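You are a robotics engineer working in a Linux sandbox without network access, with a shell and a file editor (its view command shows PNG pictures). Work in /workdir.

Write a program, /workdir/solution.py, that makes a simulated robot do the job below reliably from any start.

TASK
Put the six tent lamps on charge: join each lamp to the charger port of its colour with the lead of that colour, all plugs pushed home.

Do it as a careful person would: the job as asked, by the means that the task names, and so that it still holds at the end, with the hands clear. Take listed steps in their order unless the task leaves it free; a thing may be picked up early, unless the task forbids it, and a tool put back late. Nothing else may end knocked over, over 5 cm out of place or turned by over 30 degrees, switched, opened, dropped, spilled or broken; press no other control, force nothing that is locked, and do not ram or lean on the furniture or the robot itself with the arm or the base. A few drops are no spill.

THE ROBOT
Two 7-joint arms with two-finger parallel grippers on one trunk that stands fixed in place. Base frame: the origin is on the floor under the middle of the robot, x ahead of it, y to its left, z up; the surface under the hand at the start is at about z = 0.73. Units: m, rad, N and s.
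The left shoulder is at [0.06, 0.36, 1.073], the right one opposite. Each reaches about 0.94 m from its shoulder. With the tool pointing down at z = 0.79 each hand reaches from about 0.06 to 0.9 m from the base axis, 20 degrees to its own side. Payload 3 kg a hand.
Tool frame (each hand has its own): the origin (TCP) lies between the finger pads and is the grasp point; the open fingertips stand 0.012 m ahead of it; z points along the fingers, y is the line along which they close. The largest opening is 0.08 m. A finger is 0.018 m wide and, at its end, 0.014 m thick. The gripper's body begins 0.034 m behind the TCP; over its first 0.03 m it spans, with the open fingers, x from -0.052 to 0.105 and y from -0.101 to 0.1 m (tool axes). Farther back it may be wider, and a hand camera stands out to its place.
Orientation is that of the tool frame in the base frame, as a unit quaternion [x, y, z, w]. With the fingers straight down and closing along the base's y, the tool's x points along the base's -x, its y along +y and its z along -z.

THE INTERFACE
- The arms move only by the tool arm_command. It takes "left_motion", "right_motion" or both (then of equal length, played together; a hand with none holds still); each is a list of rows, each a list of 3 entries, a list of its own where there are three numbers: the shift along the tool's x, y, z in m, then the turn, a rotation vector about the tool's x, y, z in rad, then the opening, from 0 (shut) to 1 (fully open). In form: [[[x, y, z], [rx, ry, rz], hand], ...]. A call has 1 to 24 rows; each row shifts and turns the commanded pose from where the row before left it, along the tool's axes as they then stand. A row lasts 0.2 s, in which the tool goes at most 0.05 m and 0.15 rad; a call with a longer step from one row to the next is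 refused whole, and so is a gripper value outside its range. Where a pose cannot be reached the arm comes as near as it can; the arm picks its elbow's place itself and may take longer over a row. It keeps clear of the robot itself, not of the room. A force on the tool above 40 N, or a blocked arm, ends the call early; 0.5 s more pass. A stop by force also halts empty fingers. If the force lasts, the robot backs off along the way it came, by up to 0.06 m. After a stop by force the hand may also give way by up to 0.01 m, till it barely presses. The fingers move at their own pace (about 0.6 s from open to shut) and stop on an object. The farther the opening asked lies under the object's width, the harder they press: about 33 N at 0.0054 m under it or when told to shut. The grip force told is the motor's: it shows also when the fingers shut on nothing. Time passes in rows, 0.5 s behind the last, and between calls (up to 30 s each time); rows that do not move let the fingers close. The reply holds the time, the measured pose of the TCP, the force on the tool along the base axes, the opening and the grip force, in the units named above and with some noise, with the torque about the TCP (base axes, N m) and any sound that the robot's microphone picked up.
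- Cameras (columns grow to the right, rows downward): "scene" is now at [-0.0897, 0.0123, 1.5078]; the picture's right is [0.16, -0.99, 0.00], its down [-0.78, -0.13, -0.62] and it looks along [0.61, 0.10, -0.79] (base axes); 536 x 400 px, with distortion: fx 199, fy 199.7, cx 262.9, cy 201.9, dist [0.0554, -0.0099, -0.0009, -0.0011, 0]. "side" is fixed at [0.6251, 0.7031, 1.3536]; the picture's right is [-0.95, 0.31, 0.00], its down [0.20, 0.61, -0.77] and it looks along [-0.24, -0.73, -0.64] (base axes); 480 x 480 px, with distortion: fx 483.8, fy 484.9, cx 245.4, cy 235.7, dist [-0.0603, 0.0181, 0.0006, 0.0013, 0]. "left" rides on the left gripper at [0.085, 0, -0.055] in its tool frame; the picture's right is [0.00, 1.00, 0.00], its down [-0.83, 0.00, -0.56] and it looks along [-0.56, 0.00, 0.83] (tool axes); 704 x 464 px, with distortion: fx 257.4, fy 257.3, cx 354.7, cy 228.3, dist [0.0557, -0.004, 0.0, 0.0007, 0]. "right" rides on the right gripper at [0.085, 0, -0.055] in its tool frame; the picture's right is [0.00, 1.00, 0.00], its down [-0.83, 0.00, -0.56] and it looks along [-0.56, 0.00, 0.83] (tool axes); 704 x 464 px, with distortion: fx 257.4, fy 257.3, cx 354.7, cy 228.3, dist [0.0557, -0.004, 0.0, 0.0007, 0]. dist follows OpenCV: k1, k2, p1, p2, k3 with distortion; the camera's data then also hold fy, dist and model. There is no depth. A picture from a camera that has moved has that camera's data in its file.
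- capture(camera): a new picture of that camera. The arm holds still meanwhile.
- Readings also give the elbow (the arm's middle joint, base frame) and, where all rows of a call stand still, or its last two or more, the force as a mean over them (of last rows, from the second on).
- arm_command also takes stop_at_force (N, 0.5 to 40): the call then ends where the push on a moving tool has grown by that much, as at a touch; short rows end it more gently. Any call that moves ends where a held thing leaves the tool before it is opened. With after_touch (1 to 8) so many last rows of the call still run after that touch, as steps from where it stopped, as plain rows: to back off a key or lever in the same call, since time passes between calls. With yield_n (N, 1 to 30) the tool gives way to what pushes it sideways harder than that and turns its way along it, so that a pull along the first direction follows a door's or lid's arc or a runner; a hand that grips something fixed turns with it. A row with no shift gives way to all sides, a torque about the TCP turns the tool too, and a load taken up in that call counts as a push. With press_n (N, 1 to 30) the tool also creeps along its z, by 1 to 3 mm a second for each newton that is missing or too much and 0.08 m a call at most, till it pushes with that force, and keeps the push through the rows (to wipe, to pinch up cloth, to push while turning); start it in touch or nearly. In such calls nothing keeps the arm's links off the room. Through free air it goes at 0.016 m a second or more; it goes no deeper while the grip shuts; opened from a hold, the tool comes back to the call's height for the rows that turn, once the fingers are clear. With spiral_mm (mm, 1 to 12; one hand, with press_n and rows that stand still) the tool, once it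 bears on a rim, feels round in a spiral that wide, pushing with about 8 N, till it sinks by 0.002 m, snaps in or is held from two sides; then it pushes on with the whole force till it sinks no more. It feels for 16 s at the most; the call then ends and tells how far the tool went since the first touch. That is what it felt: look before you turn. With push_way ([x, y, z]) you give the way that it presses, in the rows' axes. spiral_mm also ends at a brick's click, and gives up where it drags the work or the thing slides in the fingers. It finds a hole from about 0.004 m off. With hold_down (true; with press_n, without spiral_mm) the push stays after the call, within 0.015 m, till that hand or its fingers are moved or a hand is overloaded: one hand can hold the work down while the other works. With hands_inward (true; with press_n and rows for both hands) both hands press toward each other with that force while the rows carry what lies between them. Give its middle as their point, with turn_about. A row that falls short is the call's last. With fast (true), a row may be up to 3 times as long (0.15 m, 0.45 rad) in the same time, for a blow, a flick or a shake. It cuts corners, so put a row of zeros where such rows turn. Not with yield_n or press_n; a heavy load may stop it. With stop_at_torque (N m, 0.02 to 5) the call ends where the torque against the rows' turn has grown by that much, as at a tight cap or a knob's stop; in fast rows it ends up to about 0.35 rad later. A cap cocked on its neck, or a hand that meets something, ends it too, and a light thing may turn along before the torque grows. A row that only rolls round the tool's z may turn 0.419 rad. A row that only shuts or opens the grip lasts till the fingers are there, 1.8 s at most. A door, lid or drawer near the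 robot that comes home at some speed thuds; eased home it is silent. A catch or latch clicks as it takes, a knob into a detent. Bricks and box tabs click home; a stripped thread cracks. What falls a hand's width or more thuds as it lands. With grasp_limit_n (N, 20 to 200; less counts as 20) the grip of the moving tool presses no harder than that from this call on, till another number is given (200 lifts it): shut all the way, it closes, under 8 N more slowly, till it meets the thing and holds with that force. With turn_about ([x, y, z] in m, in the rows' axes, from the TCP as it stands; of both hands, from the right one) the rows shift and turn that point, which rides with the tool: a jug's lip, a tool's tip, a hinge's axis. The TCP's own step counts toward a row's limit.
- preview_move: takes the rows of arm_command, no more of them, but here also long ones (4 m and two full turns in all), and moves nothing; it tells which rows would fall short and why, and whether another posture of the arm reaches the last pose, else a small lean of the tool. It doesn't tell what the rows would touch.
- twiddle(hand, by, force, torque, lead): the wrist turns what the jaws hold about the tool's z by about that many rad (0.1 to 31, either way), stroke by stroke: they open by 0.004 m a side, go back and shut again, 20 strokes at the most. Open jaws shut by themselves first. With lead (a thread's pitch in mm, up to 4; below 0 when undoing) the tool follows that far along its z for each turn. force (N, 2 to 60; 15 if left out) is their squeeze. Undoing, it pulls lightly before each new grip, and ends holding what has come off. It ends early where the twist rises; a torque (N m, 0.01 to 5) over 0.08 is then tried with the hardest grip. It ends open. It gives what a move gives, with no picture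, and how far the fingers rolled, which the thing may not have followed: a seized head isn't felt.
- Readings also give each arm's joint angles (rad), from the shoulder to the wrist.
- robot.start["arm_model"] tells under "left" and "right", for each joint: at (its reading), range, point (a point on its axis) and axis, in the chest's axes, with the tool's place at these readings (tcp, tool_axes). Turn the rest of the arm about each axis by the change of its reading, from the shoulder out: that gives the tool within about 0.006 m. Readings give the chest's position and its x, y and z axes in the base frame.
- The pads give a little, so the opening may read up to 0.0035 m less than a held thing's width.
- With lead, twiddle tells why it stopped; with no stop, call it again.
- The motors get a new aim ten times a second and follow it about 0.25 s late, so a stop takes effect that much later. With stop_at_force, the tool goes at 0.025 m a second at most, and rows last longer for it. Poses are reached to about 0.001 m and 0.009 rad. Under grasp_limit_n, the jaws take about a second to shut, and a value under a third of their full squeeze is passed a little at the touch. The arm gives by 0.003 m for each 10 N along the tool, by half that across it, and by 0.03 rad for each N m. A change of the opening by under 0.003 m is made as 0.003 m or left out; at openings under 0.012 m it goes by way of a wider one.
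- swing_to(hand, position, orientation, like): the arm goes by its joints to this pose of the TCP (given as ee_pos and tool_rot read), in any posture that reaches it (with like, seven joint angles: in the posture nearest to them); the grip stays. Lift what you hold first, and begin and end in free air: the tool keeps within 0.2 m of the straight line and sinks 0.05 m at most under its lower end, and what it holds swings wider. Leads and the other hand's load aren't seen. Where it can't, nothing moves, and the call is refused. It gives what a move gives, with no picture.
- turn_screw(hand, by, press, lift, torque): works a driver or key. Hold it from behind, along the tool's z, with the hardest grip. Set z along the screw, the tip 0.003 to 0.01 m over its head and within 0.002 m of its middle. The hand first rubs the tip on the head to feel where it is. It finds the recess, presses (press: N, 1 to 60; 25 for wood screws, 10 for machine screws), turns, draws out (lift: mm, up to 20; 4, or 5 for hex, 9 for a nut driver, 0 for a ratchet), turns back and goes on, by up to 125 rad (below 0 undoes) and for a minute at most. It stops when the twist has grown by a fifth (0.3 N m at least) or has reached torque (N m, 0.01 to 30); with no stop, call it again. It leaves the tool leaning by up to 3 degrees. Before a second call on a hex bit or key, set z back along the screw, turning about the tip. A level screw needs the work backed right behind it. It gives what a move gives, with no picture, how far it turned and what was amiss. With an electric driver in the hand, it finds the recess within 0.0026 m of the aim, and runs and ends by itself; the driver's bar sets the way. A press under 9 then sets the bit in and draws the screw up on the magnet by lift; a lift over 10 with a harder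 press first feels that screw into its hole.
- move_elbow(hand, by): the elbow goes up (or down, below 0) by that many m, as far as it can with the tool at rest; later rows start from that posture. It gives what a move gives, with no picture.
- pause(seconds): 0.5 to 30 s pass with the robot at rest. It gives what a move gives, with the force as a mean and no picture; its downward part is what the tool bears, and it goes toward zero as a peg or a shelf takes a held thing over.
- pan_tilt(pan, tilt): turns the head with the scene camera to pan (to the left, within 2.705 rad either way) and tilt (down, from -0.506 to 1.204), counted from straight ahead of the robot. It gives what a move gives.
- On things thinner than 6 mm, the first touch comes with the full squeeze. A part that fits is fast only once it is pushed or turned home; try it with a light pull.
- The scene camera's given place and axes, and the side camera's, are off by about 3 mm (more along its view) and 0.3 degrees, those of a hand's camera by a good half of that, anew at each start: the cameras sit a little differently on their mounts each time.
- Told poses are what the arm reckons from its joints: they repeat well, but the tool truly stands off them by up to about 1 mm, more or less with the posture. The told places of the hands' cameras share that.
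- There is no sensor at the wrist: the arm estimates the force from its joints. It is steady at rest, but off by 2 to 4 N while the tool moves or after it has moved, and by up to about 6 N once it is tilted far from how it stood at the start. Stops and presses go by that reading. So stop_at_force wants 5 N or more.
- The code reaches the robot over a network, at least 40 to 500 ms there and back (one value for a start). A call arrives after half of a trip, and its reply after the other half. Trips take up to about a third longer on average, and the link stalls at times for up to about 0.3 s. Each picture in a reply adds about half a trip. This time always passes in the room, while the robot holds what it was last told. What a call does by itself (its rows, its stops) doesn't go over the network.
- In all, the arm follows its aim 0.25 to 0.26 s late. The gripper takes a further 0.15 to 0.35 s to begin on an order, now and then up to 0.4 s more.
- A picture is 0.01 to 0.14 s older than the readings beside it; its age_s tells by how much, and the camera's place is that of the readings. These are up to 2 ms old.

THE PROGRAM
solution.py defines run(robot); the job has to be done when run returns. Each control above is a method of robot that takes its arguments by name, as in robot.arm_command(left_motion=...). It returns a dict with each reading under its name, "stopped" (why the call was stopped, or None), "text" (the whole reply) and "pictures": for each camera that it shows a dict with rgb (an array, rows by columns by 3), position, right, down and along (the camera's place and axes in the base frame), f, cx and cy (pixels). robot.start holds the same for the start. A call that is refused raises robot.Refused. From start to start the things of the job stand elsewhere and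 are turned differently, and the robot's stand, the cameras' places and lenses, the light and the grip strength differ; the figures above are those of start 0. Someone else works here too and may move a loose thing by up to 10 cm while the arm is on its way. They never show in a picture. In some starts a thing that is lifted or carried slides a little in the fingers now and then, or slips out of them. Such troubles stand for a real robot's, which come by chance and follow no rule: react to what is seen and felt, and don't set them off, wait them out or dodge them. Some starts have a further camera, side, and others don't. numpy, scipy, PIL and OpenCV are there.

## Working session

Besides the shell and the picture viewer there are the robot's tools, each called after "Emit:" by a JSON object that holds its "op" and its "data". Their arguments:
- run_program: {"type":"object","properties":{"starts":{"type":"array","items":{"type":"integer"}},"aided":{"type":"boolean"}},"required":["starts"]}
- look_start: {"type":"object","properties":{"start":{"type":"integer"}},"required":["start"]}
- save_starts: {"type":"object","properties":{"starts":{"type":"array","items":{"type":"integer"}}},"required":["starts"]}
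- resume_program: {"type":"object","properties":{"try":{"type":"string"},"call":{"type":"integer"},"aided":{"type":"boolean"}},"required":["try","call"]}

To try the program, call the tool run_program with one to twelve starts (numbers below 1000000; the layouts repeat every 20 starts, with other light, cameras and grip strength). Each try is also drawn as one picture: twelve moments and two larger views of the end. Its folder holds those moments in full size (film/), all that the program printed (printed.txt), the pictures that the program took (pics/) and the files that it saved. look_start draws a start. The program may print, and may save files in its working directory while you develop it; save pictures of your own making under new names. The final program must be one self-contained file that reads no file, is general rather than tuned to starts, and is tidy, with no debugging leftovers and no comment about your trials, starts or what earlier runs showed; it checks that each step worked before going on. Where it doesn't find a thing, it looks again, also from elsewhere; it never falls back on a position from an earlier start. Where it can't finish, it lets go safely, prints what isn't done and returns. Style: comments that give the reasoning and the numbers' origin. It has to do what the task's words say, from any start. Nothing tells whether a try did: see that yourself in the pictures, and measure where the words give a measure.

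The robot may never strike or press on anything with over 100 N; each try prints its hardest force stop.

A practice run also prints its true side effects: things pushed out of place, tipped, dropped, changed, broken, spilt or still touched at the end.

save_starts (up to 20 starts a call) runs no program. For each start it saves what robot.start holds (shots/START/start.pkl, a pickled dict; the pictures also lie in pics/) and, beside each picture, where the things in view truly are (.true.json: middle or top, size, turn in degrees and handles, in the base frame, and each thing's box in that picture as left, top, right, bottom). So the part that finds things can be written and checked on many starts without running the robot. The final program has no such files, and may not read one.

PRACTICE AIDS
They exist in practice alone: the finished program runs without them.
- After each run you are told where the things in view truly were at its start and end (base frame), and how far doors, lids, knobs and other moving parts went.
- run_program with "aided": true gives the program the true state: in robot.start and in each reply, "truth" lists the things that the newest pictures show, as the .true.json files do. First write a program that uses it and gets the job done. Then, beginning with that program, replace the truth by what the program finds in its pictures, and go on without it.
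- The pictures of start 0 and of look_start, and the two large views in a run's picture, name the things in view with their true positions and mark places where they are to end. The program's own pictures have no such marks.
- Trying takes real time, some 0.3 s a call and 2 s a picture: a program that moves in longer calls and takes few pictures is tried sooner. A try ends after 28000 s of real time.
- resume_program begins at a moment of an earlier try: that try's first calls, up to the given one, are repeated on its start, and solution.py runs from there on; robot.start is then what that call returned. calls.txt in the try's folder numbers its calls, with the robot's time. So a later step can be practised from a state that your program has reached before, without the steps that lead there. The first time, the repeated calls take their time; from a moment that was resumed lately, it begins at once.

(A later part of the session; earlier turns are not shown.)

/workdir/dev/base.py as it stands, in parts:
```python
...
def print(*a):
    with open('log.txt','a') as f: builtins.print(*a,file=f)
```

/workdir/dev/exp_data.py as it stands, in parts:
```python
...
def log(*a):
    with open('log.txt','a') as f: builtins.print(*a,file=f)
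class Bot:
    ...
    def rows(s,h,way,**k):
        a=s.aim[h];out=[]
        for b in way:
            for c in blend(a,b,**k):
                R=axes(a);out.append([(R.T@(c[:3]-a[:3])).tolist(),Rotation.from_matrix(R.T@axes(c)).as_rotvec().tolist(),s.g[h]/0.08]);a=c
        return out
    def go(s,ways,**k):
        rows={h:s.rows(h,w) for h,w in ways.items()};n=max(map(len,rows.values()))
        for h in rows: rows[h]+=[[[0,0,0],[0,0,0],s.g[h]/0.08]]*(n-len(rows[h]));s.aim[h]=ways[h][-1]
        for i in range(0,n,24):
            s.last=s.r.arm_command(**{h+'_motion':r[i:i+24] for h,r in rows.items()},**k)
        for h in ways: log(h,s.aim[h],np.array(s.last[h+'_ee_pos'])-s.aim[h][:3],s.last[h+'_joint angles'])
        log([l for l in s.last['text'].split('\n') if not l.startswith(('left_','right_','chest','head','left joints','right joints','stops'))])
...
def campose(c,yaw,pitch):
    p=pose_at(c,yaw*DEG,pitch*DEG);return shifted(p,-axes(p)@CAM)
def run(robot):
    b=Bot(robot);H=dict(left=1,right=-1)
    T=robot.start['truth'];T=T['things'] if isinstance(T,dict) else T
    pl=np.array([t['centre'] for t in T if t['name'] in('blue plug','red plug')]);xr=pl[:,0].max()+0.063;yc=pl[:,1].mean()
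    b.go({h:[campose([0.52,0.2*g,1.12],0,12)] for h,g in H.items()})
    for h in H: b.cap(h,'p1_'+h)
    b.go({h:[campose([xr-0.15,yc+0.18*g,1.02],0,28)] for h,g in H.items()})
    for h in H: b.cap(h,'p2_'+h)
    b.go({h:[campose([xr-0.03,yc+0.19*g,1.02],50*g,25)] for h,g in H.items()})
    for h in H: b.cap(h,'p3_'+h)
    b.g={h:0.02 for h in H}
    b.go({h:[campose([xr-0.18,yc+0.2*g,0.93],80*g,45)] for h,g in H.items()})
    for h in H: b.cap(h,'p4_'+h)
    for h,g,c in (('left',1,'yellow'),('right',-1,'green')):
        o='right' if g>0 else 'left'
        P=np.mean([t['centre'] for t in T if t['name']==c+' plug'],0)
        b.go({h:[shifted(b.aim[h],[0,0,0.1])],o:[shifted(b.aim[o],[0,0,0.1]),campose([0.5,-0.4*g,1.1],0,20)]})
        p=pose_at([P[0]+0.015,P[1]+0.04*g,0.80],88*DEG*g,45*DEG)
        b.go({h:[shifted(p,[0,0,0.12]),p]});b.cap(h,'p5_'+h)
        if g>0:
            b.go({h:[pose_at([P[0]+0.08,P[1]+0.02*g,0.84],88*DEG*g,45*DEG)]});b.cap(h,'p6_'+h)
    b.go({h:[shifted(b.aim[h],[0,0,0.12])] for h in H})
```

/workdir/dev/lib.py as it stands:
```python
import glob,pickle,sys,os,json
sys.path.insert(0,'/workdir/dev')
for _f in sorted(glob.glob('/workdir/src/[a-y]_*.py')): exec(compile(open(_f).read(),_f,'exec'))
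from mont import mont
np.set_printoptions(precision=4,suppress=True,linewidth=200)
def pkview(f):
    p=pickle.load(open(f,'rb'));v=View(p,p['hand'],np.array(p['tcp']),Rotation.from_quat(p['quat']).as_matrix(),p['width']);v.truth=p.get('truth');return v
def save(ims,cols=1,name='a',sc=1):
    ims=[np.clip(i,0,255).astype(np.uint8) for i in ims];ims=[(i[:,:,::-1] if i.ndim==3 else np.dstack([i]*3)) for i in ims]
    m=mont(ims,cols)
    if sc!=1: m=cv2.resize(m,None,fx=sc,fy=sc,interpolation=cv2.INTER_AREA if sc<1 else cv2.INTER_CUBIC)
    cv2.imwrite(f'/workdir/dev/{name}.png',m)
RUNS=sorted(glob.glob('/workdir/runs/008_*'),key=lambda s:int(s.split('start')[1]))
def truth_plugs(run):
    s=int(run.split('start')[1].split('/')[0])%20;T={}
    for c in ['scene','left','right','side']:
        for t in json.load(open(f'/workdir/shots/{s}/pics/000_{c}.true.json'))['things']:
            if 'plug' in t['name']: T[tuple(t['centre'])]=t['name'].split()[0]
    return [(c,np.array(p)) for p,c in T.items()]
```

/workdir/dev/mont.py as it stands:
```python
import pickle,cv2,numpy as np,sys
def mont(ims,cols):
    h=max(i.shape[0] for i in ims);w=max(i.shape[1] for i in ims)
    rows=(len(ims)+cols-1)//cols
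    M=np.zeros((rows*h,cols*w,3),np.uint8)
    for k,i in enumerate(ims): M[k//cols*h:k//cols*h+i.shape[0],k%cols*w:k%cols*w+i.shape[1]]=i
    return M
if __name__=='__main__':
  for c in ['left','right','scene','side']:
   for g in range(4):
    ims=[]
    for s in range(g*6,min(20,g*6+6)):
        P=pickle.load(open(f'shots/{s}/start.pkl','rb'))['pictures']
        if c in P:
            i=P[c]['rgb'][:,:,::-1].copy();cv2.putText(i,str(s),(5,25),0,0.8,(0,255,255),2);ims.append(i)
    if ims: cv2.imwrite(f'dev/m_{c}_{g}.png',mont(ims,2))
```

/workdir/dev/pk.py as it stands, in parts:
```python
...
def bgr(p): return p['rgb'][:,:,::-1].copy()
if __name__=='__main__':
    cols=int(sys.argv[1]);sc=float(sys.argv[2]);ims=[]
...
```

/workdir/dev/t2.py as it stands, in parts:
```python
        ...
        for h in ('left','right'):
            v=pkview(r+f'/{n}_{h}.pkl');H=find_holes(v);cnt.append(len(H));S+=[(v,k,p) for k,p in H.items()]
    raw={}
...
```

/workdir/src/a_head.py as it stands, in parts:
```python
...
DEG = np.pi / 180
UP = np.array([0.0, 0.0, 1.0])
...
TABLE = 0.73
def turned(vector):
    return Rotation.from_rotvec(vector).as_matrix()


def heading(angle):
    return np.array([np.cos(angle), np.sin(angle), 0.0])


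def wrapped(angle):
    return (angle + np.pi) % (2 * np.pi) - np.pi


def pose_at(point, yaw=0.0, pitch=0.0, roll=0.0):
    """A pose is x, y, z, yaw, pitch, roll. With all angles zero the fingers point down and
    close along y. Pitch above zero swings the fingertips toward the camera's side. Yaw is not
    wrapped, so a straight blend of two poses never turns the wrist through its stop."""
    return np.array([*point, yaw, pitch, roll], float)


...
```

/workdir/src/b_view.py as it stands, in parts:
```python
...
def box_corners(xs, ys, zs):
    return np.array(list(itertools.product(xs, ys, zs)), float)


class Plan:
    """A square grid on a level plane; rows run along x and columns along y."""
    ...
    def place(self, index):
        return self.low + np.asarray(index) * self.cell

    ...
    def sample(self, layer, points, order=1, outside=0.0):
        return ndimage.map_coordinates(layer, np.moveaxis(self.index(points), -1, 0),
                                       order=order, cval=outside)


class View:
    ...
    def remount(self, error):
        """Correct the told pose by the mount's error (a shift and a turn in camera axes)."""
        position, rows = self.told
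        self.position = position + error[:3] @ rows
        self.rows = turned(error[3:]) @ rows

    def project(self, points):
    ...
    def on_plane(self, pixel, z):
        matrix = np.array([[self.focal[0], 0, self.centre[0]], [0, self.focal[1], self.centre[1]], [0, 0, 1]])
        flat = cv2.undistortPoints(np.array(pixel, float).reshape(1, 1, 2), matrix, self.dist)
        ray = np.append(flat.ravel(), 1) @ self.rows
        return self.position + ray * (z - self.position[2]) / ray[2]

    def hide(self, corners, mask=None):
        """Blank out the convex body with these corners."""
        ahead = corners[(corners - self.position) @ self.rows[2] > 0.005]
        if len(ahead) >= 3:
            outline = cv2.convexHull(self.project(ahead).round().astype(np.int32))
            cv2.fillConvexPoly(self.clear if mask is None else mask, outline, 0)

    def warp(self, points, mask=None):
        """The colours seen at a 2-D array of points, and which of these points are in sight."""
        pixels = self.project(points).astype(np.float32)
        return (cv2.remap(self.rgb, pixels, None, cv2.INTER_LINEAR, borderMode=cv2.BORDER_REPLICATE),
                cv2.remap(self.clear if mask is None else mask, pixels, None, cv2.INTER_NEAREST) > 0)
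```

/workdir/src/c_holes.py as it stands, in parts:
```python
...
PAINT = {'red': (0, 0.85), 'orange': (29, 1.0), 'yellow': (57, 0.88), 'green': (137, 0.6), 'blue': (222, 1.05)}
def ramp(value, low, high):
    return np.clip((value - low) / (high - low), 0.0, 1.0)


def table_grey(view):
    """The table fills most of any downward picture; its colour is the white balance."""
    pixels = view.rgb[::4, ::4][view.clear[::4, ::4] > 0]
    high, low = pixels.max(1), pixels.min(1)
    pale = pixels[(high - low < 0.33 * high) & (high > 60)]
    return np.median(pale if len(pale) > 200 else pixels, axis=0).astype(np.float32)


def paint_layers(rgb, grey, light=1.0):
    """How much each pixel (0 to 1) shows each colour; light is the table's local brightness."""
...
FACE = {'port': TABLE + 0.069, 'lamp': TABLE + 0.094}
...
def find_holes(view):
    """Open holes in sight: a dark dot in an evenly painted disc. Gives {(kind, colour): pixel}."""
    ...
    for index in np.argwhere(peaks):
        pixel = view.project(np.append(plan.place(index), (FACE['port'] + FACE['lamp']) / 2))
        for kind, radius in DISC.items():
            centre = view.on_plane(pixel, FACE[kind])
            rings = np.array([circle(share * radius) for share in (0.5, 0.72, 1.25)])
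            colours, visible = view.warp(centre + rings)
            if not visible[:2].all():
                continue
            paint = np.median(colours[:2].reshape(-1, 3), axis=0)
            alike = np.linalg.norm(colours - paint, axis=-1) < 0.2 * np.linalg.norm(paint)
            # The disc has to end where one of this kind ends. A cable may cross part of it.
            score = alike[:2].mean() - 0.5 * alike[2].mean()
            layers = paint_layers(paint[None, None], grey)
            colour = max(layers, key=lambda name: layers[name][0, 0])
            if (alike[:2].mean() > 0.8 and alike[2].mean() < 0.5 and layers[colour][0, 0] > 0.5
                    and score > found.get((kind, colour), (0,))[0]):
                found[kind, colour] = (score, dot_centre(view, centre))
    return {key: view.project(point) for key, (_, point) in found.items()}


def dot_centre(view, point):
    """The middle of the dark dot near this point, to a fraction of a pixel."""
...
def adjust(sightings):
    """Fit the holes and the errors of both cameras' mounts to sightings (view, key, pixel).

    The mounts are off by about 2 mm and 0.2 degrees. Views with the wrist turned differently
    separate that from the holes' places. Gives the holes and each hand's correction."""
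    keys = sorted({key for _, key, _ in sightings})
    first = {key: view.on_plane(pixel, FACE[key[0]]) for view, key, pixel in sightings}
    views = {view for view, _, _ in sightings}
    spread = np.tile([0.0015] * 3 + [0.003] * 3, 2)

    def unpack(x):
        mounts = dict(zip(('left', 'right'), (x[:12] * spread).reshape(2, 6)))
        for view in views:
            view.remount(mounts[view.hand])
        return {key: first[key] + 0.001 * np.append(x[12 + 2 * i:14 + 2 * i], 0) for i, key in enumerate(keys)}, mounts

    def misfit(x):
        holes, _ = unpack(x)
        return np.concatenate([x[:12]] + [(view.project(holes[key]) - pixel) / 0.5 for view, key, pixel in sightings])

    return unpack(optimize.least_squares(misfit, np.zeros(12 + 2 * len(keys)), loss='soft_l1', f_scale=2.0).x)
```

View /workdir/dev/a.png

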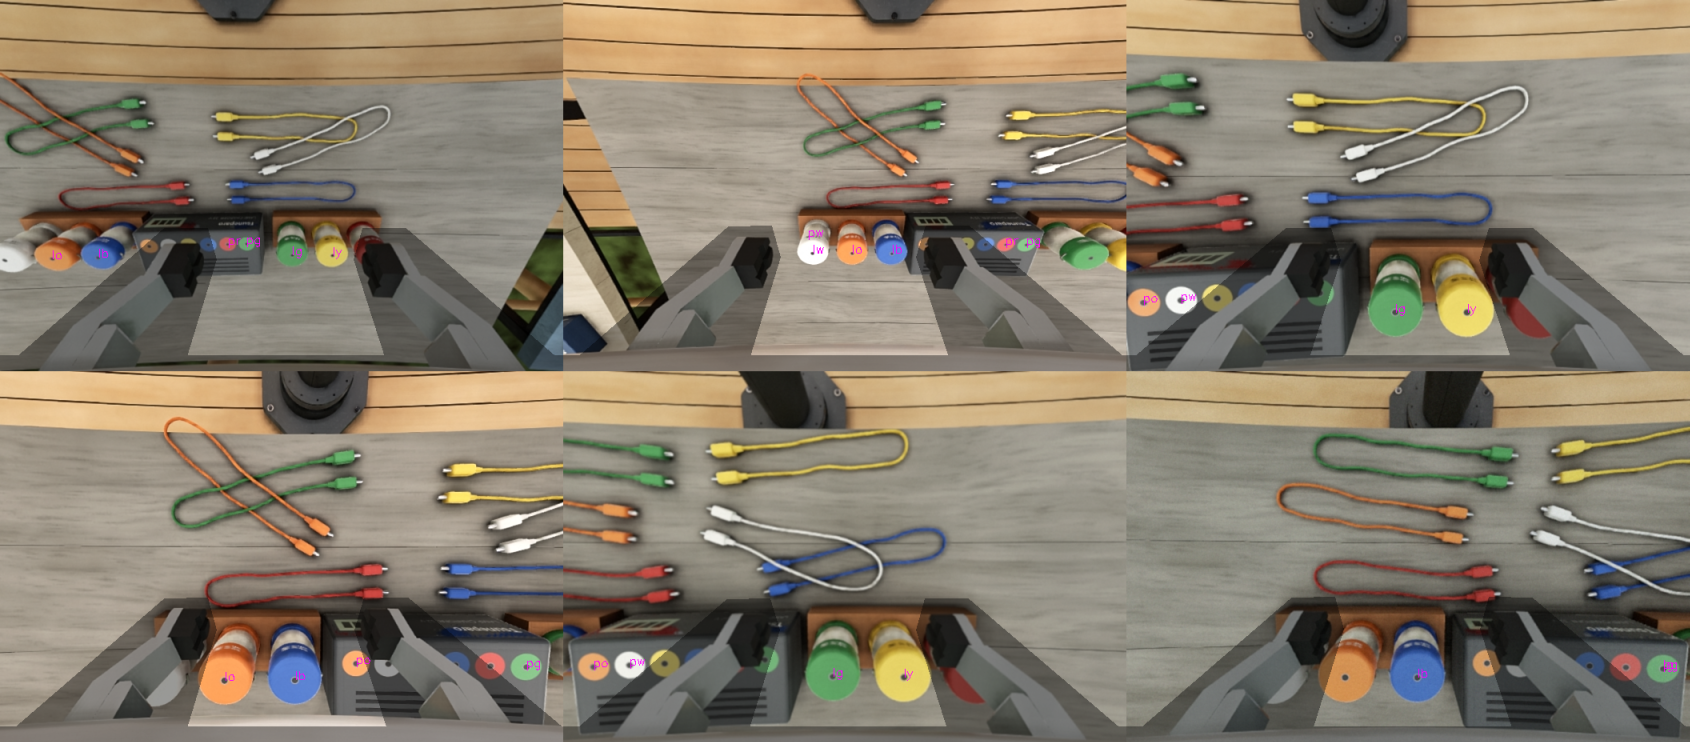

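```bash
cd /workdir; python3 - <<'E'
s=open('src/c_holes.py').read()
old=s[s.index("            paint = np.median(colours[:2]"):s.index("    return {key: view.project(point)")]
new='''            paint = np.median(colours[0], axis=0)
            alike = np.linalg.norm(colours - paint, axis=-1) < 0.17 * np.linalg.norm(paint)
            layers = paint_layers(paint[None, None], grey)
            colour = max(layers, key=lambda name: layers[name][0, 0])
            # A cable may cross the disc, but the disc has to end where one of its kind ends,
            # and a port has the charger's dark top all round it.
            score = alike[:2].mean() - 0.5 * alike[2].mean()
            on_charger = ((colours[2] / grey).max(-1) < 1.1).mean() > 0.6
            if (alike[:2].mean() > 0.8 and alike[2].mean() < 0.4 and layers[colour][0, 0] > 0.5
                    and (on_charger or kind == 'lamp') and score > found.get((kind, colour), (0,))[0]):
                found[kind, colour] = (score, dot_centre(view, centre))
'''
s=s.replace(old,new)
old=s[s.index("    keys = sorted({key"):s.index("    views = {view")]
new='''    keys = sorted({key for _, key, _ in sightings})
    first = {}
    for key in keys:                              # the sighting that most others agree with
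        places = np.array([view.on_plane(pixel, FACE[key[0]]) for view, k, pixel in sightings if k == key])
        first[key] = places[(spatial.distance.cdist(places, places) < 0.012).sum(1)[::-1].argmax() * -1 - 1]
    sightings = [(view, key, pixel) for view, key, pixel in sightings
                 if np.linalg.norm(view.on_plane(pixel, FACE[key[0]]) - first[key]) < 0.012]
'''
new=new.replace('''        places = np.array([view.on_plane(pixel, FACE[key[0]]) for view, k, pixel in sightings if k == key])
        first[key] = places[(spatial.distance.cdist(places, places) < 0.012).sum(1)[::-1].argmax() * -1 - 1]''','''        places = np.array([view.on_plane(pixel, FACE[key[0]]) for view, k, pixel in sightings[::-1] if k == key])
        first[key] = places[(spatial.distance.cdist(places, places) < 0.012).sum(1).argmax()]''')
s=s.replace(old,new)
open('src/c_holes.py','w').write(s)
E
cat > src/d_table.py <<'E'


# ------------------------------------------------------------------------ the charger and lamps

class Block:
    """An upright box on the table, round a point: so far in front, behind and to each side."""

    def __init__(self, origin, yaw, front, back, half, top):
        self.origin, self.top = np.append(origin[:2], 0), top
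        self.rows = turned(UP * yaw).T
        self.low, self.high = np.array([-front, -half, TABLE]), np.array([back, half, top])

    def corners(self, spare=0.0):
        return self.origin + box_corners(*zip(self.low - spare, self.high + spare)) @ self.rows

    def gap(self, points):
        """Distance of points from the box, below zero inside it."""
        local = (points - self.origin) @ self.rows.T
        out = np.maximum(self.low - local, local - self.high)
        return np.linalg.norm(np.maximum(out, 0), axis=-1) + np.minimum(out.max(-1), 0)


def row_yaw(holes):
    """The direction square to the line of ports, away from the robot."""
    ports = np.array([point for (kind, _), point in holes.items() if kind == 'port'])
    return -np.arctan(np.polyfit(ports[:, 1], ports[:, 0], 1)[0])


def row_blocks(holes, filled):
    """The charger, the lamps in their racks, and the plugs that stand in them."""
    ports = np.array([point for (kind, _), point in holes.items() if kind == 'port'])
    blocks = [Block(ports.mean(0), row_yaw(holes), 0.029, 0.075, 0.12, FACE['port'])]
    for key, point in holes.items():
        if key[0] == 'lamp':
            blocks += [Block(point, 0, 0.029, 0.029, 0.029, FACE['lamp']),
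                       Block(point, 0, 0.042, 0.042, 0.046, TABLE + 0.022)]
        if key in filled:
            blocks.append(Block(point, 0, 0.007, 0.007, 0.007, point[2] + 0.04))
    return blocks


def table_outline(views, point):
    """Corners of as much of the table as the views show: the grey surface round this point."""
    plan = Plan(point - [0.45, 0.95, 0], point + [0.45, 0.95, 0], 0.002)
    wood = np.zeros(plan.shape, np.uint8)
    for view in views:
        rgb, seen = view.warp(plan.points(TABLE))
        relative = cv2.GaussianBlur(rgb, (0, 0), 1.0) / table_grey(view)
        high, low = relative.max(-1), relative.min(-1)
        wood |= seen & (high - low < 0.13 * high) & (low > 0.62) & (high < 1.45)
    wood = cv2.morphologyEx(wood, cv2.MORPH_OPEN, np.ones((5, 5), np.uint8))
    wood = cv2.morphologyEx(wood, cv2.MORPH_CLOSE, np.ones((9, 9), np.uint8))
    parts, _ = ndimage.label(cv2.morphologyEx(wood, cv2.MORPH_OPEN, np.ones((21, 21), np.uint8)))
    largest = np.bincount(parts[parts > 0]).argmax()
    return plan.place(cv2.convexHull(np.argwhere(parts == largest).astype(np.int32))[:, 0])


# ----------------------------------------------------------------------------- leads on the table

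# A plug, along its axis from the middle of its body: pin, body (13 mm square), strain relief.
PIN_TIP, BODY, RELIEF, PLUG_HALF = 0.023, 0.0138, 0.024, 0.0065
LYING = TABLE + PLUG_HALF
CABLE_LENGTH = 0.43


class TableMap:
    """What lies on the table, from one or more views, drawn at the height of a lying plug's axis."""

    def __init__(self, views, blocks, outline, plan):
        self.plan = plan
        points = plan.points(LYING)
        inside = np.zeros(plan.shape, np.uint8)
        cv2.fillConvexPoly(inside, plan.index(outline)[:, ::-1].round().astype(np.int32), 1)
        best = np.full(plan.shape, np.inf)
        self.layers = {colour: np.zeros(plan.shape, np.float32) for colour in COLOURS}
        self.eye = np.zeros(plan.shape + (3,), np.float32)
        self.rgb = np.zeros(plan.shape + (3,), np.float32)
        for view in views:
            clear = view.clear.copy()
            for block in blocks:
                view.hide(block.corners(0.002), clear)
            rgb, seen = view.warp(points, clear)
            sight = points - view.position
            cost = np.linalg.norm(sight, axis=-1) ** 2 / -sight[..., 2]
            seen &= (inside > 0) & (cost < 0.8)
            if not seen.any():
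                continue
            grey = table_grey(view)
            # Shading and vignetting change slowly; a wide median follows them and not the leads.
            bright = (rgb / grey).mean(-1)
            bright = np.clip(100 * np.where(seen, bright, np.median(bright[seen])), 30, 250).astype(np.uint8)
            light = cv2.medianBlur(bright, 2 * int(0.035 / plan.cell) + 1) / 100.0
            use = seen & (cost < best)
            for colour, layer in paint_layers(rgb, grey, light).items():
                self.layers[colour][use] = layer[use]
            best[use], self.eye[use], self.rgb[use] = cost[use], view.position, rgb[use]
        self.seen = np.isfinite(best)

    def plug_misfit(self, colour, spot, eye):
        """Seen minus expected outline of a plug at spot = (x, y, direction of its pin)."""
        u, v = np.mgrid[-0.029:0.0281:0.001, -0.012:0.0121:0.001]
        along, across = heading(spot[2])[:2], heading(spot[2] + np.pi / 2)[:2]
        # Seen at a slant, the body's sides add to its outline, evenly about its middle.
        slant = (spot[:2] - eye[:2]) / (eye[2] - LYING)
        sideways, endways = abs(slant @ across), abs(slant @ along)
        round_gain = np.hypot(1, sideways)
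        half = 0.0035 * (1 + sideways) + 0.003 * round_gain

        def bar(low, high, width):
            return np.prod([ramp(d, -0.0012, 0.0012) for d in (u - low, high - u, width - abs(v))], axis=0)

        shape = np.maximum.reduce([bar(-BODY - 0.005 * endways, BODY + 0.004 * endways, half),
                                   bar(-RELIEF, 0, (0.0045 + 0.13 * (u + BODY)) * round_gain),
                                   bar(-0.04, 0, 0.002 * round_gain)])
        pin = bar(BODY - 0.002, PIN_TIP, 0.0023 * round_gain) * (1 - shape)
        points = spot[:2] + u[..., None] * along + v[..., None] * across
        own = self.plan.sample(self.layers[colour], points)
        white = own if colour == 'white' else self.plan.sample(self.layers['white'], points)
        other = sum(self.plan.sample(self.layers[c], points) for c in PAINT if c != colour) + white * (colour != 'white')
        misfit = (own - shape - (pin if colour == 'white' else 0)) * (1 - 0.6 * shape * np.minimum(other, 1))
        return np.append(misfit, 0.7 * pin * (1 - white)) / np.sqrt((shape ** 2).sum())

    def plugs(self, colour, count):
        """The best fits of a lying plug of this colour, at most count of them."""
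        cell = self.plan.cell
        thick = cv2.GaussianBlur(self.layers[colour], (0, 0), 0.0055 / cell)
        size = 2 * int(0.005 / cell) + 1
        peaks = np.argwhere((thick > 0.5) & (thick == cv2.dilate(thick, np.ones((size, size), np.uint8))))
        fits = []
        for index in sorted(peaks, key=lambda i: -thick[tuple(i)])[:8]:
            eye, start = self.eye[tuple(index)], self.plan.place(index)
            if not self.seen[tuple(index)]:
                continue
            yaw = min(np.arange(24) * np.pi / 12,
                      key=lambda a: (self.plug_misfit(colour, np.append(start, a), eye) ** 2).sum())
            for guess in (yaw, yaw + np.pi):
                scale = np.array([0.001, 0.001, 0.07])
                origin = np.append(start, guess) - 10 * scale
                fit = optimize.least_squares(lambda x: self.plug_misfit(colour, origin + x * scale, eye),
                                             np.full(3, 10.0), diff_step=0.03, xtol=2e-3, ftol=1e-3, max_nfev=20)
                x, y, angle = origin + fit.x * scale
                fits.append(Record(colour=colour, point=np.array([x, y, LYING]), yaw=wrapped(angle),
                                   quality=1 - 2 * fit.cost))
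        found = []
        for plug in sorted(fits, key=lambda p: -p.quality):
            if plug.quality > 0.55 and all(np.linalg.norm(plug.point - p.point) > 0.0115 for p in found):
                found.append(plug)
        return found[:count]
E
cd dev; cat > t4.py <<'E'
from lib import *
import time
def calib(r):
    S=[];V={}
    for n in ('p1','p2','p3','p4','p5'):
        for h in ('left','right'):
            v=V[n+h[0]]=pkview(r+f'/{n}_{h}.pkl')
            if n<'p4': S+=[(v,k,p) for k,p in find_holes(v).items()]
    holes,m=adjust(S)
    for v in V.values(): v.remount(m[v.hand])
    return V,holes
def draw(M,plugs):
    im=M.rgb.astype(np.uint8).copy()
    for p in plugs:
        a=heading(p.yaw);b=heading(p.yaw+np.pi/2)
        P=M.plan.index([p.point+a*u+b*v for u,v in ((-BODY,.0065),(BODY,.0065),(PIN_TIP,0),(BODY,-.0065),(-BODY,-.0065))])[:,::-1]
        cv2.polylines(im,[P.round().astype(np.int32)],True,(255,0,255),1)
    return im
def labels(M):
    cols=dict(red=(255,0,0),orange=(255,128,0),yellow=(255,255,0),green=(0,200,0),blue=(40,80,255),white=(255,255,255))
    return sum(M.layers[c][...,None]*cols[c] for c in COLOURS)+M.seen[...,None]*40
if __name__=='__main__':
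  ims=[]
  for r in RUNS:
    V,holes=calib(r);c=np.mean(list(holes.values()),0);t=time.time()
    out=table_outline([V['p1l'],V['p1r']],c)
    M=TableMap([V['p2l'],V['p2r']],row_blocks(holes,()),out,Plan(c-[.31,.42,0],c+[-.02,.42,0]));t1=time.time()-t
    P=[p for col in COLOURS for p in M.plugs(col,3)];T=truth_plugs(r)
    E=np.array([min((p.point-q for p in P if p.colour==col),key=np.linalg.norm,default=np.ones(3)) for col,q in T])[:,:2]*1000
    print(r[-7:],len(holes),'table',(out.min(0)-c[:2]).round(3),(out.max(0)-c[:2]).round(3),len(P),E.mean(0).round(1),np.abs(E).max(0).round(1),' '.join(f'{p.colour[0]}{p.quality:.2f}' for p in P),f'{t1:.1f} {time.time()-t:.1f}s')
    ims+=[draw(M,P),labels(M)]
  save(ims[:12],2);save(ims[12:],2,'b')
E
python3 t4.py
```

```text
_start1 12 table [-0.188 -0.7  ] [0.452 0.696] 9 [399.8 400.1] [1000. 1000.] r0.89 r0.88 o0.89 o0.86 b0.94 b0.92 w0.92 w0.85 w0.75 0.2 0.7s
_start2 11 table [-0.276 -0.688] [0.452 0.708] 12 [ 0.8 -1.2] [1.7 2.3] r0.93 r0.92 o0.91 o0.89 y0.92 y0.91 g0.96 g0.96 b0.93 b0.90 w0.95 w0.94 0.3 0.7s
_start3 12 table [-0.24  -0.696] [0.452 0.698] 10 [ 7.  -0.3] [34.1  4.1] r0.92 r0.89 o0.91 o0.89 y0.91 g0.96 b0.90 b0.90 w0.85 w0.82 0.2 0.8s
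_start4 12 table [-0.242 -0.698] [0.452 0.696] 11 [4.6 0.4] [34.3  2.3] r0.90 r0.89 o0.91 o0.89 y0.91 y0.56 g0.95 b0.94 b0.89 w0.95 w0.91 0.3 0.7s
_start5 12 table [-0.236 -0.7  ] [0.452 0.698] 11 [ 3.8 -1. ] [33.1  7.6] r0.92 r0.89 o0.93 o0.93 y0.88 y0.80 g0.96 b0.90 b0.88 w0.92 w0.91 0.2 0.7s
_start6 11 table [-0.278 -0.726] [0.22  0.668] 12 [-0.6  0.8] [1.5 1.9] r0.91 r0.86 o0.89 o0.87 y0.92 y0.90 g0.97 g0.97 b0.94 b0.91 w0.91 w0.89 0.2 0.8s
_start9 12 table [-0.28 -0.7 ] [0.452 0.694] 12 [ 0.1 -0.9] [1.1 2.4] r0.86 r0.84 o0.87 o0.86 y0.94 y0.90 g0.96 g0.96 b0.95 b0.90 w0.82 w0.76 0.2 0.8s
start10 12 table [-0.186 -0.704] [0.452 0.692] 8 [400.  400.4] [1000. 1000.] r0.91 r0.90 o0.93 o0.91 b0.95 b0.93 w0.91 w0.82 0.2 0.5s
start11 12 table [-0.28  -0.698] [0.45  0.698] 11 [-3.1  0.9] [31.8  8.4] r0.93 r0.92 o0.94 o0.90 y0.91 g0.96 g0.95 b0.95 b0.92 w0.92 w0.89 0.2 0.7s
start12 12 table [-0.19 -0.7 ] [0.45  0.698] 8 [403.7 399. ] [1000. 1000.] r0.87 r0.87 o0.91 o0.59 b0.95 b0.94 w0.91 w0.90 0.2 0.6s
start18 12 table [-0.24  -0.698] [0.452 0.7  ] 12 [-0.3 -0.4] [0.7 1.4] r0.90 r0.88 o0.93 o0.92 y0.93 y0.91 g0.96 g0.94 b0.94 b0.92 w0.94 w0.92 0.2 0.7s
start19 12 table [-0.238 -0.7  ] [0.452 0.696] 12 [ 0.5 -0. ] [3.3 5.3] r0.90 r0.89 o0.94 o0.91 y0.89 y0.88 g0.97 g0.72 b0.92 b0.91 w0.92 w0.92 0.2 0.8s
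```

View /workdir/dev/a.png

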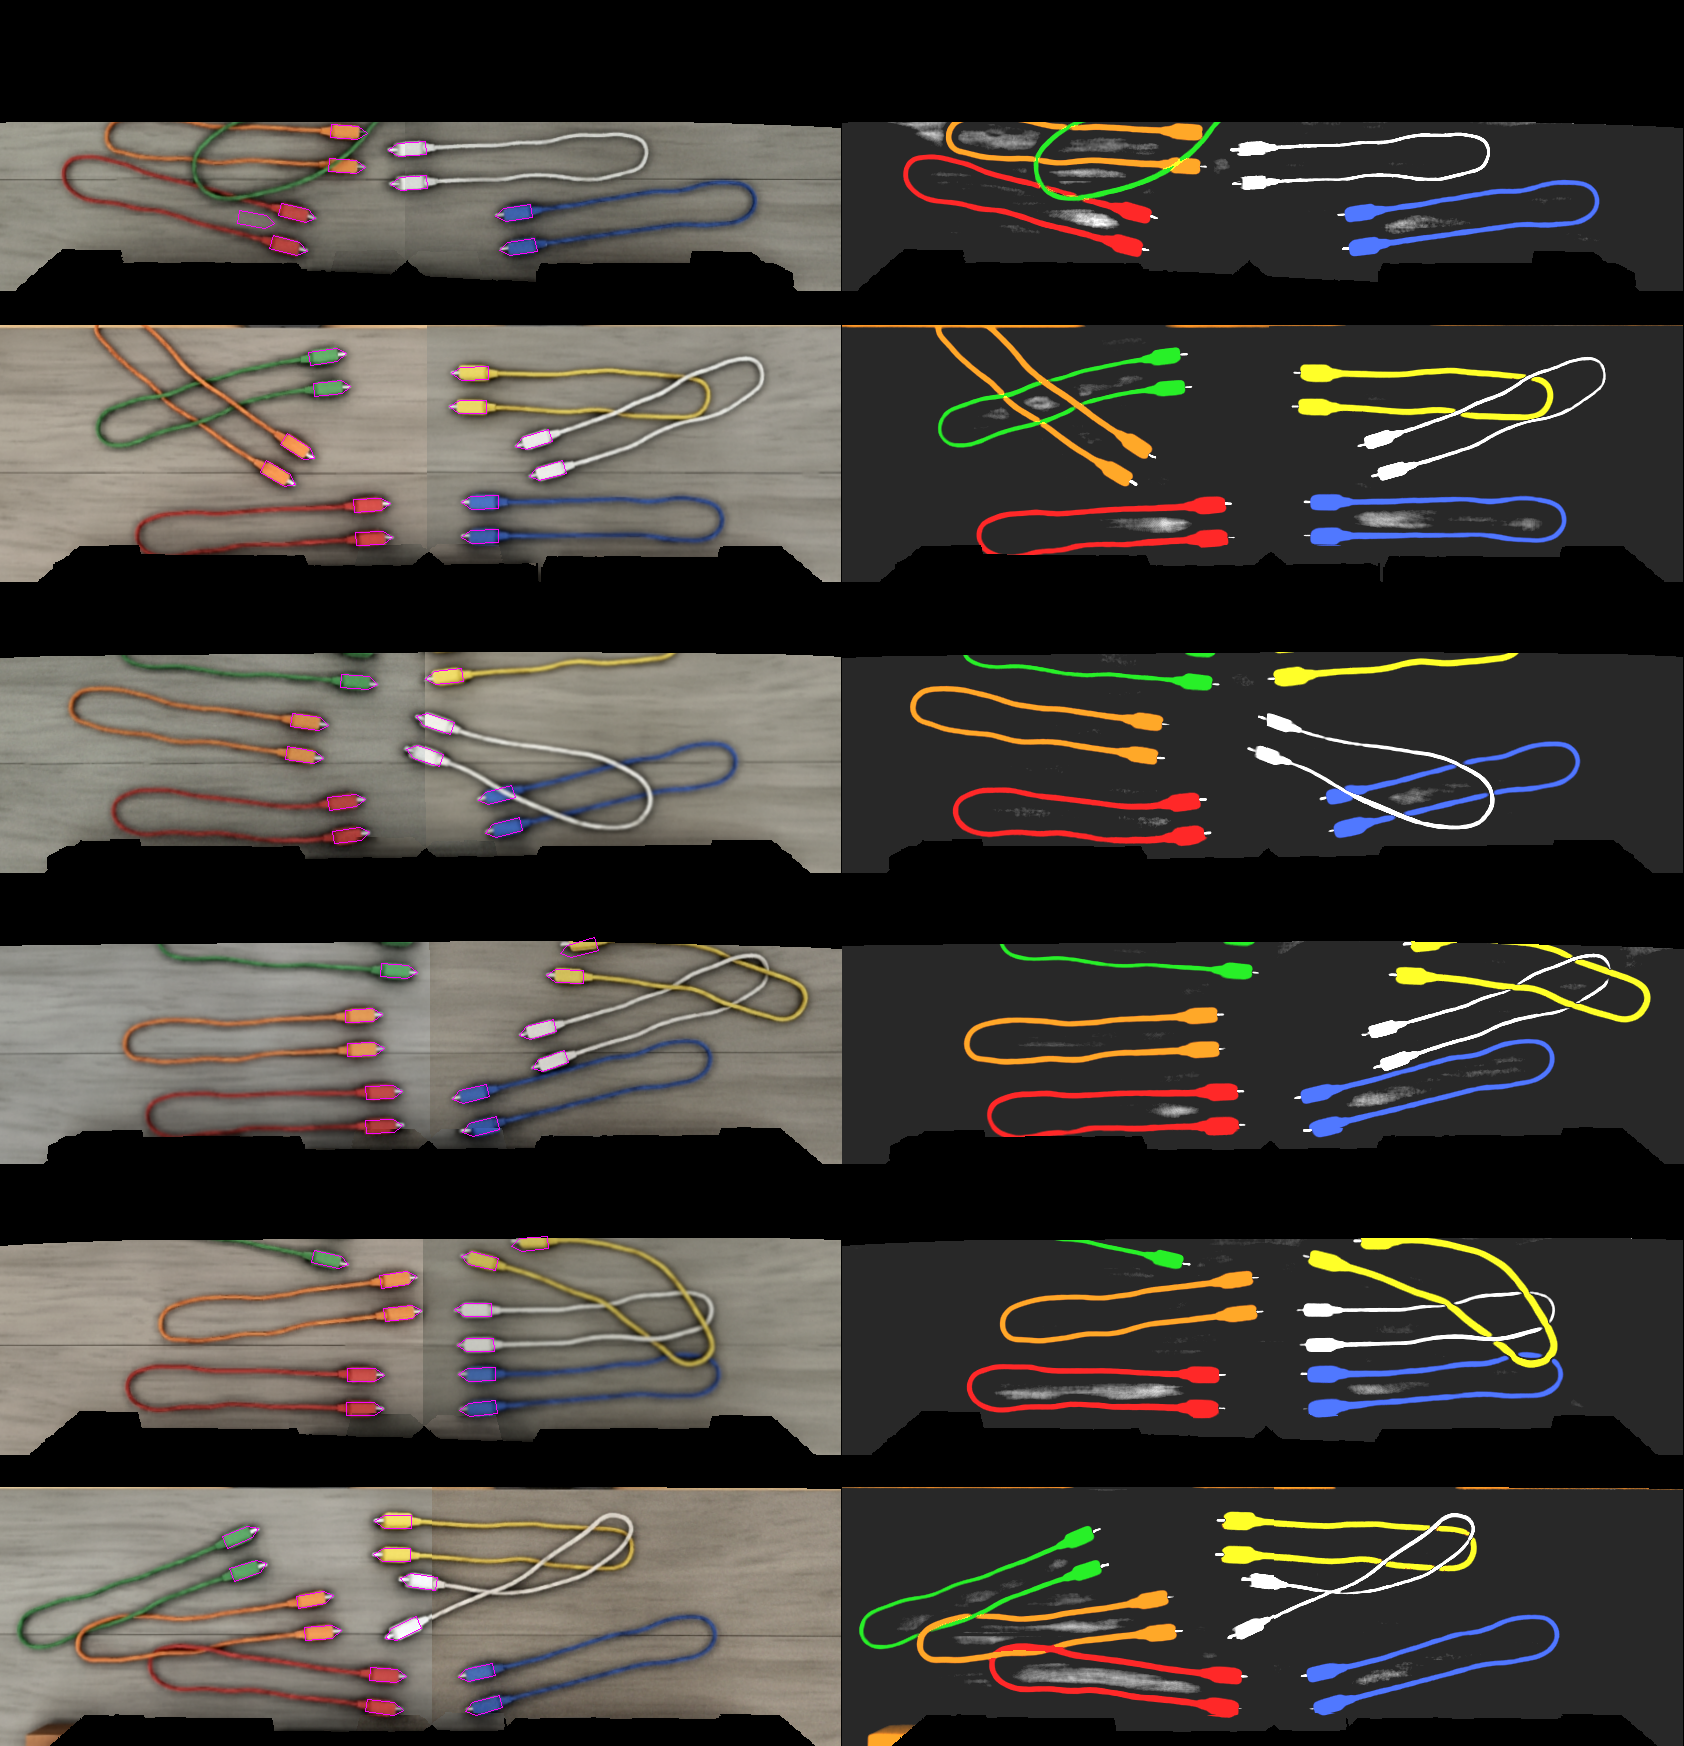

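```bash
cd /workdir; python3 - <<'E'
s=open('src/d_table.py').read()
old=s[s.index("            # Shading and vignetting"):s.index("            use = seen & (cost < best)")]
new='''            # Shading and vignetting change slowly. The upper quartile over 0.1 m follows them,
            # and neither the leads nor their shadows.
            bright = (rgb / grey).min(-1)
            skip = round(0.005 / plan.cell)
            coarse = np.where(seen, bright, np.median(bright[seen]))[::skip, ::skip]
            light = cv2.resize(ndimage.percentile_filter(coarse, 72, size=21), plan.shape[::-1]).clip(0.5)
'''
s=s.replace(old,new)
open('src/d_table.py','w').write(s)
s=open('dev/t4.py').read().replace("[V['p1l'],V['p1r']]","[V[k] for k in ('p1l','p1r','p2l','p2r')]")
open('dev/t4.py','w').write(s)
s=open('dev/exp_data.py').read()
s=s[:s.index('def run(robot)')]
open('dev/exp_base.py','w').write(s)
open('dev/exp_reach.py','w').write(s+'''
def run(robot):
    b=Bot(robot)
    b.go(dict(left=[campose([0.48,0.22,1.03],0,28)],right=[pose_at([0.4,-0.55,1.1],0,20*DEG)]))
    first=[0]
    def pv(way):
        a=b.aim['left'];rows=b.rows('left',way,step=0.5,turn=0.6)
        r=robot.preview_move(left_motion=rows)
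        bad=[k for k in r if 'short' in k]
        if first[0]<2 or (bad and first[0]<5): first[0]+=1;log(r['text'],list(r))
        return ('A' if 'other arm' in r['text'] else 'x') if bad else '.'
    t=time.time()
    for x in (0.57,0.68,0.785):
        log('insert',x,' '.join(f'{y}:'+''.join(pv([pose_at([x-0.1,y,0.97],p*DEG,0),pose_at([x-0.01,y,0.89],p*DEG,-45*DEG),pose_at([x-0.01,y,0.815],p*DEG,-45*DEG)]) for p in (-30,-10,0,10,30)) for y in (-0.41,-0.3,-0.18,-0.05,0.1,0.25,0.35,0.48)),time.time()-t)
    for x in (0.33,0.45,0.62):
        log('pick',x,' '.join(f'{y}:'+''.join(pv([pose_at([x,y,0.9],p*DEG,45*DEG),pose_at([x,y,0.745],p*DEG,45*DEG)]) for p in range(-210,181,30)) for y in (-0.2,0,0.2,0.4,0.65)))
    for x in (0.35,0.5,0.65):
        log('high',x,' '.join(f'{y}:'+''.join(pv([pose_at([x,y,1.24],p*DEG,q*DEG)]) for p,q in ((0,45),(90,45),(0,0),(90,0),(0,-45))) for y in (-0.2,0,0.2,0.4)))
    b.go(dict(left=[pose_at([1.1,0.3,1.0])]));log(b.last['text'])
    b.go(dict(left=[pose_at([0.6,0.3,1.0])]));log(b.last['text'])
''')
E
cat src/a_head.py dev/exp_reach.py > solution.py; cd dev; python3 t4.py
```

```text
_start1 12 table [-0.28 -0.7 ] [0.452 0.696] 12 [-0.4  0.1] [0.9 1.4] r0.94 r0.92 o0.91 o0.88 y0.93 y0.93 g0.93 g0.92 b0.96 b0.95 w0.87 w0.82 0.4 1.0s
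_start2 11 table [-0.278 -0.688] [0.452 0.708] 12 [ 0.8 -1.2] [1.6 2.1] r0.95 r0.94 o0.93 o0.90 y0.93 y0.92 g0.95 g0.95 b0.95 b0.94 w0.92 w0.90 0.4 0.9s
_start3 12 table [-0.278 -0.696] [0.452 0.698] 12 [ 0.3 -0.3] [0.7 1. ] r0.94 r0.93 o0.92 o0.90 y0.92 y0.91 g0.95 g0.94 b0.95 b0.90 w0.78 w0.76 0.4 1.0s
_start4 12 table [-0.278 -0.698] [0.452 0.696] 12 [0.6 0.7] [1.2 1.9] r0.93 r0.92 o0.92 o0.90 y0.93 y0.93 g0.94 g0.94 b0.96 b0.90 w0.93 w0.87 0.4 0.9s
_start5 12 table [-0.278 -0.7  ] [0.452 0.698] 12 [ 0.  -0.2] [0.4 0.6] r0.94 r0.93 o0.94 o0.94 y0.91 y0.90 g0.95 g0.95 b0.94 b0.92 w0.87 w0.86 0.4 0.9s
_start6 11 table [-0.28  -0.726] [0.22  0.668] 12 [-0.7  0.8] [1.6 1.9] r0.93 r0.91 o0.91 o0.90 y0.93 y0.91 g0.97 g0.97 b0.95 b0.93 w0.85 w0.80 0.4 0.9s
_start9 12 table [-0.28 -0.7 ] [0.452 0.694] 12 [ 0.1 -0.9] [1.1 2.3] r0.91 r0.91 o0.89 o0.88 y0.94 y0.94 g0.96 g0.96 b0.96 b0.93 w0.74 w0.70 0.4 0.9s
start10 12 table [-0.278 -0.704] [0.452 0.692] 12 [-0.1  0.8] [0.8 1.4] r0.94 r0.93 o0.94 o0.93 y0.95 y0.94 g0.95 g0.94 b0.96 b0.94 w0.88 w0.79 0.4 0.9s
start11 12 table [-0.28  -0.698] [0.45  0.698] 11 [-3.1  0.8] [31.9  8.4] r0.95 r0.95 o0.94 o0.91 y0.92 g0.96 g0.94 b0.96 b0.94 w0.88 w0.87 0.4 0.9s
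start12 12 table [-0.28 -0.7 ] [0.45  0.698] 13 [0.8 0.2] [1.3 0.8] r0.93 r0.90 o0.93 o0.92 o0.57 y0.94 y0.94 g0.95 g0.95 b0.96 b0.95 w0.90 w0.85 0.4 0.9s
start18 12 table [-0.28  -0.698] [0.452 0.7  ] 12 [-0.3 -0.5] [0.7 1.6] r0.93 r0.92 o0.94 o0.94 y0.94 y0.93 g0.95 g0.95 b0.95 b0.93 w0.91 w0.90 0.4 0.9s
start19 12 table [-0.28 -0.7 ] [0.452 0.696] 12 [-0.1  0.3] [1.1 1.5] r0.94 r0.93 o0.95 o0.92 y0.92 y0.91 g0.96 g0.95 b0.95 b0.94 w0.90 w0.88 0.4 0.9s
```

Emit:
{"op": "run_program", "data": {"starts": [0]}}

```text
start 0: the program ran to its end; ended at 60 s after 393 calls; force stops 0; side effects: none; picture: runs/009_start0/film.png
truly, at the start (base frame, m): red lead middle [0.539, -0.05, 0.733]; red plug middle [0.534, 0.084, 0.736], turned 53.0 degrees; red plug middle [0.568, 0.082, 0.736], turned 122.0 degrees; yellow lead middle [0.377, 0.317, 0.733]; yellow plug middle [0.39, 0.184, 0.736], turned 154.0 degrees; yellow plug middle [0.423, 0.191, 0.736], turned 155.0 degrees; green lead middle [0.388, -0.038, 0.733]; green plug middle [0.385, 0.096, 0.736], turned 76.0 degrees; green plug middle [0.418, 0.093, 0.736], turned 104.0 degrees; blue lead middle [0.559, 0.311, 0.733]; blue plug middle [0.544, 0.179, 0.736], turned 22.0 degrees; blue plug middle [0.572, 0.178, 0.736], turned 9.0 degrees; orange lead middle [0.501, -0.172, 0.733]; orange plug middle [0.474, -0.04, 0.736], turned 105.0 degrees; orange plug middle [0.508, -0.038, 0.737], turned -84.0 degrees; white lead middle [0.508, 0.312, 0.733]
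truly, at the end (base frame, m): red lead middle [0.539, -0.05, 0.733]; red plug middle [0.534, 0.084, 0.736], turned 53.0 degrees; red plug middle [0.568, 0.082, 0.736], turned 122.0 degrees; yellow lead middle [0.377, 0.317, 0.733]; yellow plug middle [0.39, 0.184, 0.736], turned 154.0 degrees; yellow plug middle [0.423, 0.191, 0.736], turned 155.0 degrees; green lead middle [0.388, -0.038, 0.733]; green plug middle [0.385, 0.096, 0.736], turned 76.0 degrees; green plug middle [0.418, 0.093, 0.736], turned 104.0 degrees; blue lead middle [0.559, 0.311, 0.733]; blue plug middle [0.544, 0.179, 0.736], turned 22.0 degrees; blue plug middle [0.572, 0.178, 0.736], turned 9.0 degrees; orange lead middle [0.501, -0.172, 0.733]; orange plug middle [0.474, -0.04, 0.736], turned 105.0 degrees; orange plug middle [0.508, -0.038, 0.737], turned -84.0 degrees; white lead middle [0.508, 0.312, 0.733]
```

```bash
cd /workdir; cat runs/009*/log.txt | cut -c1-420 | grep -v '^right_\|^chest\|^head\|ft_\|gr[ia]'; cp dev/b.png dev/a.png
```

```text
left [0.5292 0.22   0.9415 0.     0.4887 0.    ] [ 0.0004  0.0001 -0.0003] [0.182, 0.264, 0.068, 2.03, 0.103, 1.321, 0.206]
right [ 0.4    -0.55    1.1     0.      0.3491  0.    ] [-0.0007  0.0001 -0.0004] [-0.086, -0.325, -0.319, 2.283, -0.223, 1.501, -0.323]
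['time: 2.8']
left hand would fall short: row 2, 3, 4, 5 (row 2: the arm is stretched; short by 0.105 m and 0.122 rad; no clear posture reaches the last pose from here) ['stopped', 'text', 'left hand would fall short', 'pictures']
left hand would fall short: row 2, 3, 4, 5 (row 2: the arm is stretched; short by 0.101 m and 0.07 rad; no clear posture reaches the last pose from here) ['stopped', 'text', 'left hand would fall short', 'pictures']
left hand would fall short: row 2, 3, 4, 5 (row 2: the arm is stretched; short by 0.099 m and 0.07 rad; no clear posture reaches the last pose from here) ['stopped', 'text', 'left hand would fall short', 'pictures']
left hand would fall short: row 2, 3, 4, 5 (row 2: the arm is stretched; short by 0.097 m and 0.07 rad; no clear posture reaches the last pose from here) ['stopped', 'text', 'left hand would fall short', 'pictures']
left hand would fall short: row 2, 3, 4, 5 (row 2: the arm is stretched; short by 0.092 m and 0.105 rad; no clear posture reaches the last pose from here) ['stopped', 'text', 'left hand would fall short', 'pictures']
insert 0.57 -0.41:xxxxx -0.3:....x -0.18:..... -0.05:..... 0.1:..... 0.25:..... 0.35:..... 0.48:..... 18.862579107284546
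insert 0.68 -0.41:xxxxx -0.3:xxxxx -0.18:..... -0.05:..... 0.1:..... 0.25:..... 0.35:..... 0.48:..... 37.42666029930115
insert 0.785 -0.41:xxxxx -0.3:xxxxx -0.18:xxxxx -0.05:..... 0.1:..... 0.25:..... 0.35:..... 0.48:..... 55.68897271156311
pick 0.33 -0.2:.............x 0:............x. 0.2:x...........xx 0.4:xxxx........xx 0.65:x.............
pick 0.45 -0.2:....xxx......x 0:.............. 0.2:.............. 0.4:.x...........x 0.65:x.............
pick 0.62 -0.2:...xxxxxx...xx 0:.....xxx...... 0.2:.............. 0.4:.............. 0.65:x.......x.....
high 0.35 -0.2:..... 0:..... 0.2:..... 0.4:.....
high 0.5 -0.2:x.xx. 0:..... 0.2:..... 0.4:.....
high 0.65 -0.2:x.xx. 0:x.... 0.2:x.... 0.4:x....
left [1.1 0.3 1.  0.  0.  0. ] [-0.3053 -0.0423 -0.0314] [0.127, 1.197, 0.01, 0.38, 0.023, 1.82, 0.134]
['time: 55.8', 'left hand out of reach, approached as far as the arm can: row 7 (row 7: the arm is stretched; short by 0.043 m and 0.035 rad)']
time: 55.8
left hand out of reach, approached as far as the arm can: row 7 (row 7: the arm is stretched; short by 0.043 m and 0.035 rad)
left joints allow a turn about the tool's z of: [3.84, -1.92]
left [0.6 0.3 1.  0.  0.  0. ] [-0.2893 -0.0424  0.0977] [0.213, -0.754, 0.096, 2.635, 0.133, 1.51, 0.25]
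['time: 60.3']
time: 60.3
left joints allow a turn about the tool's z of: [5.061, -2.793]
```

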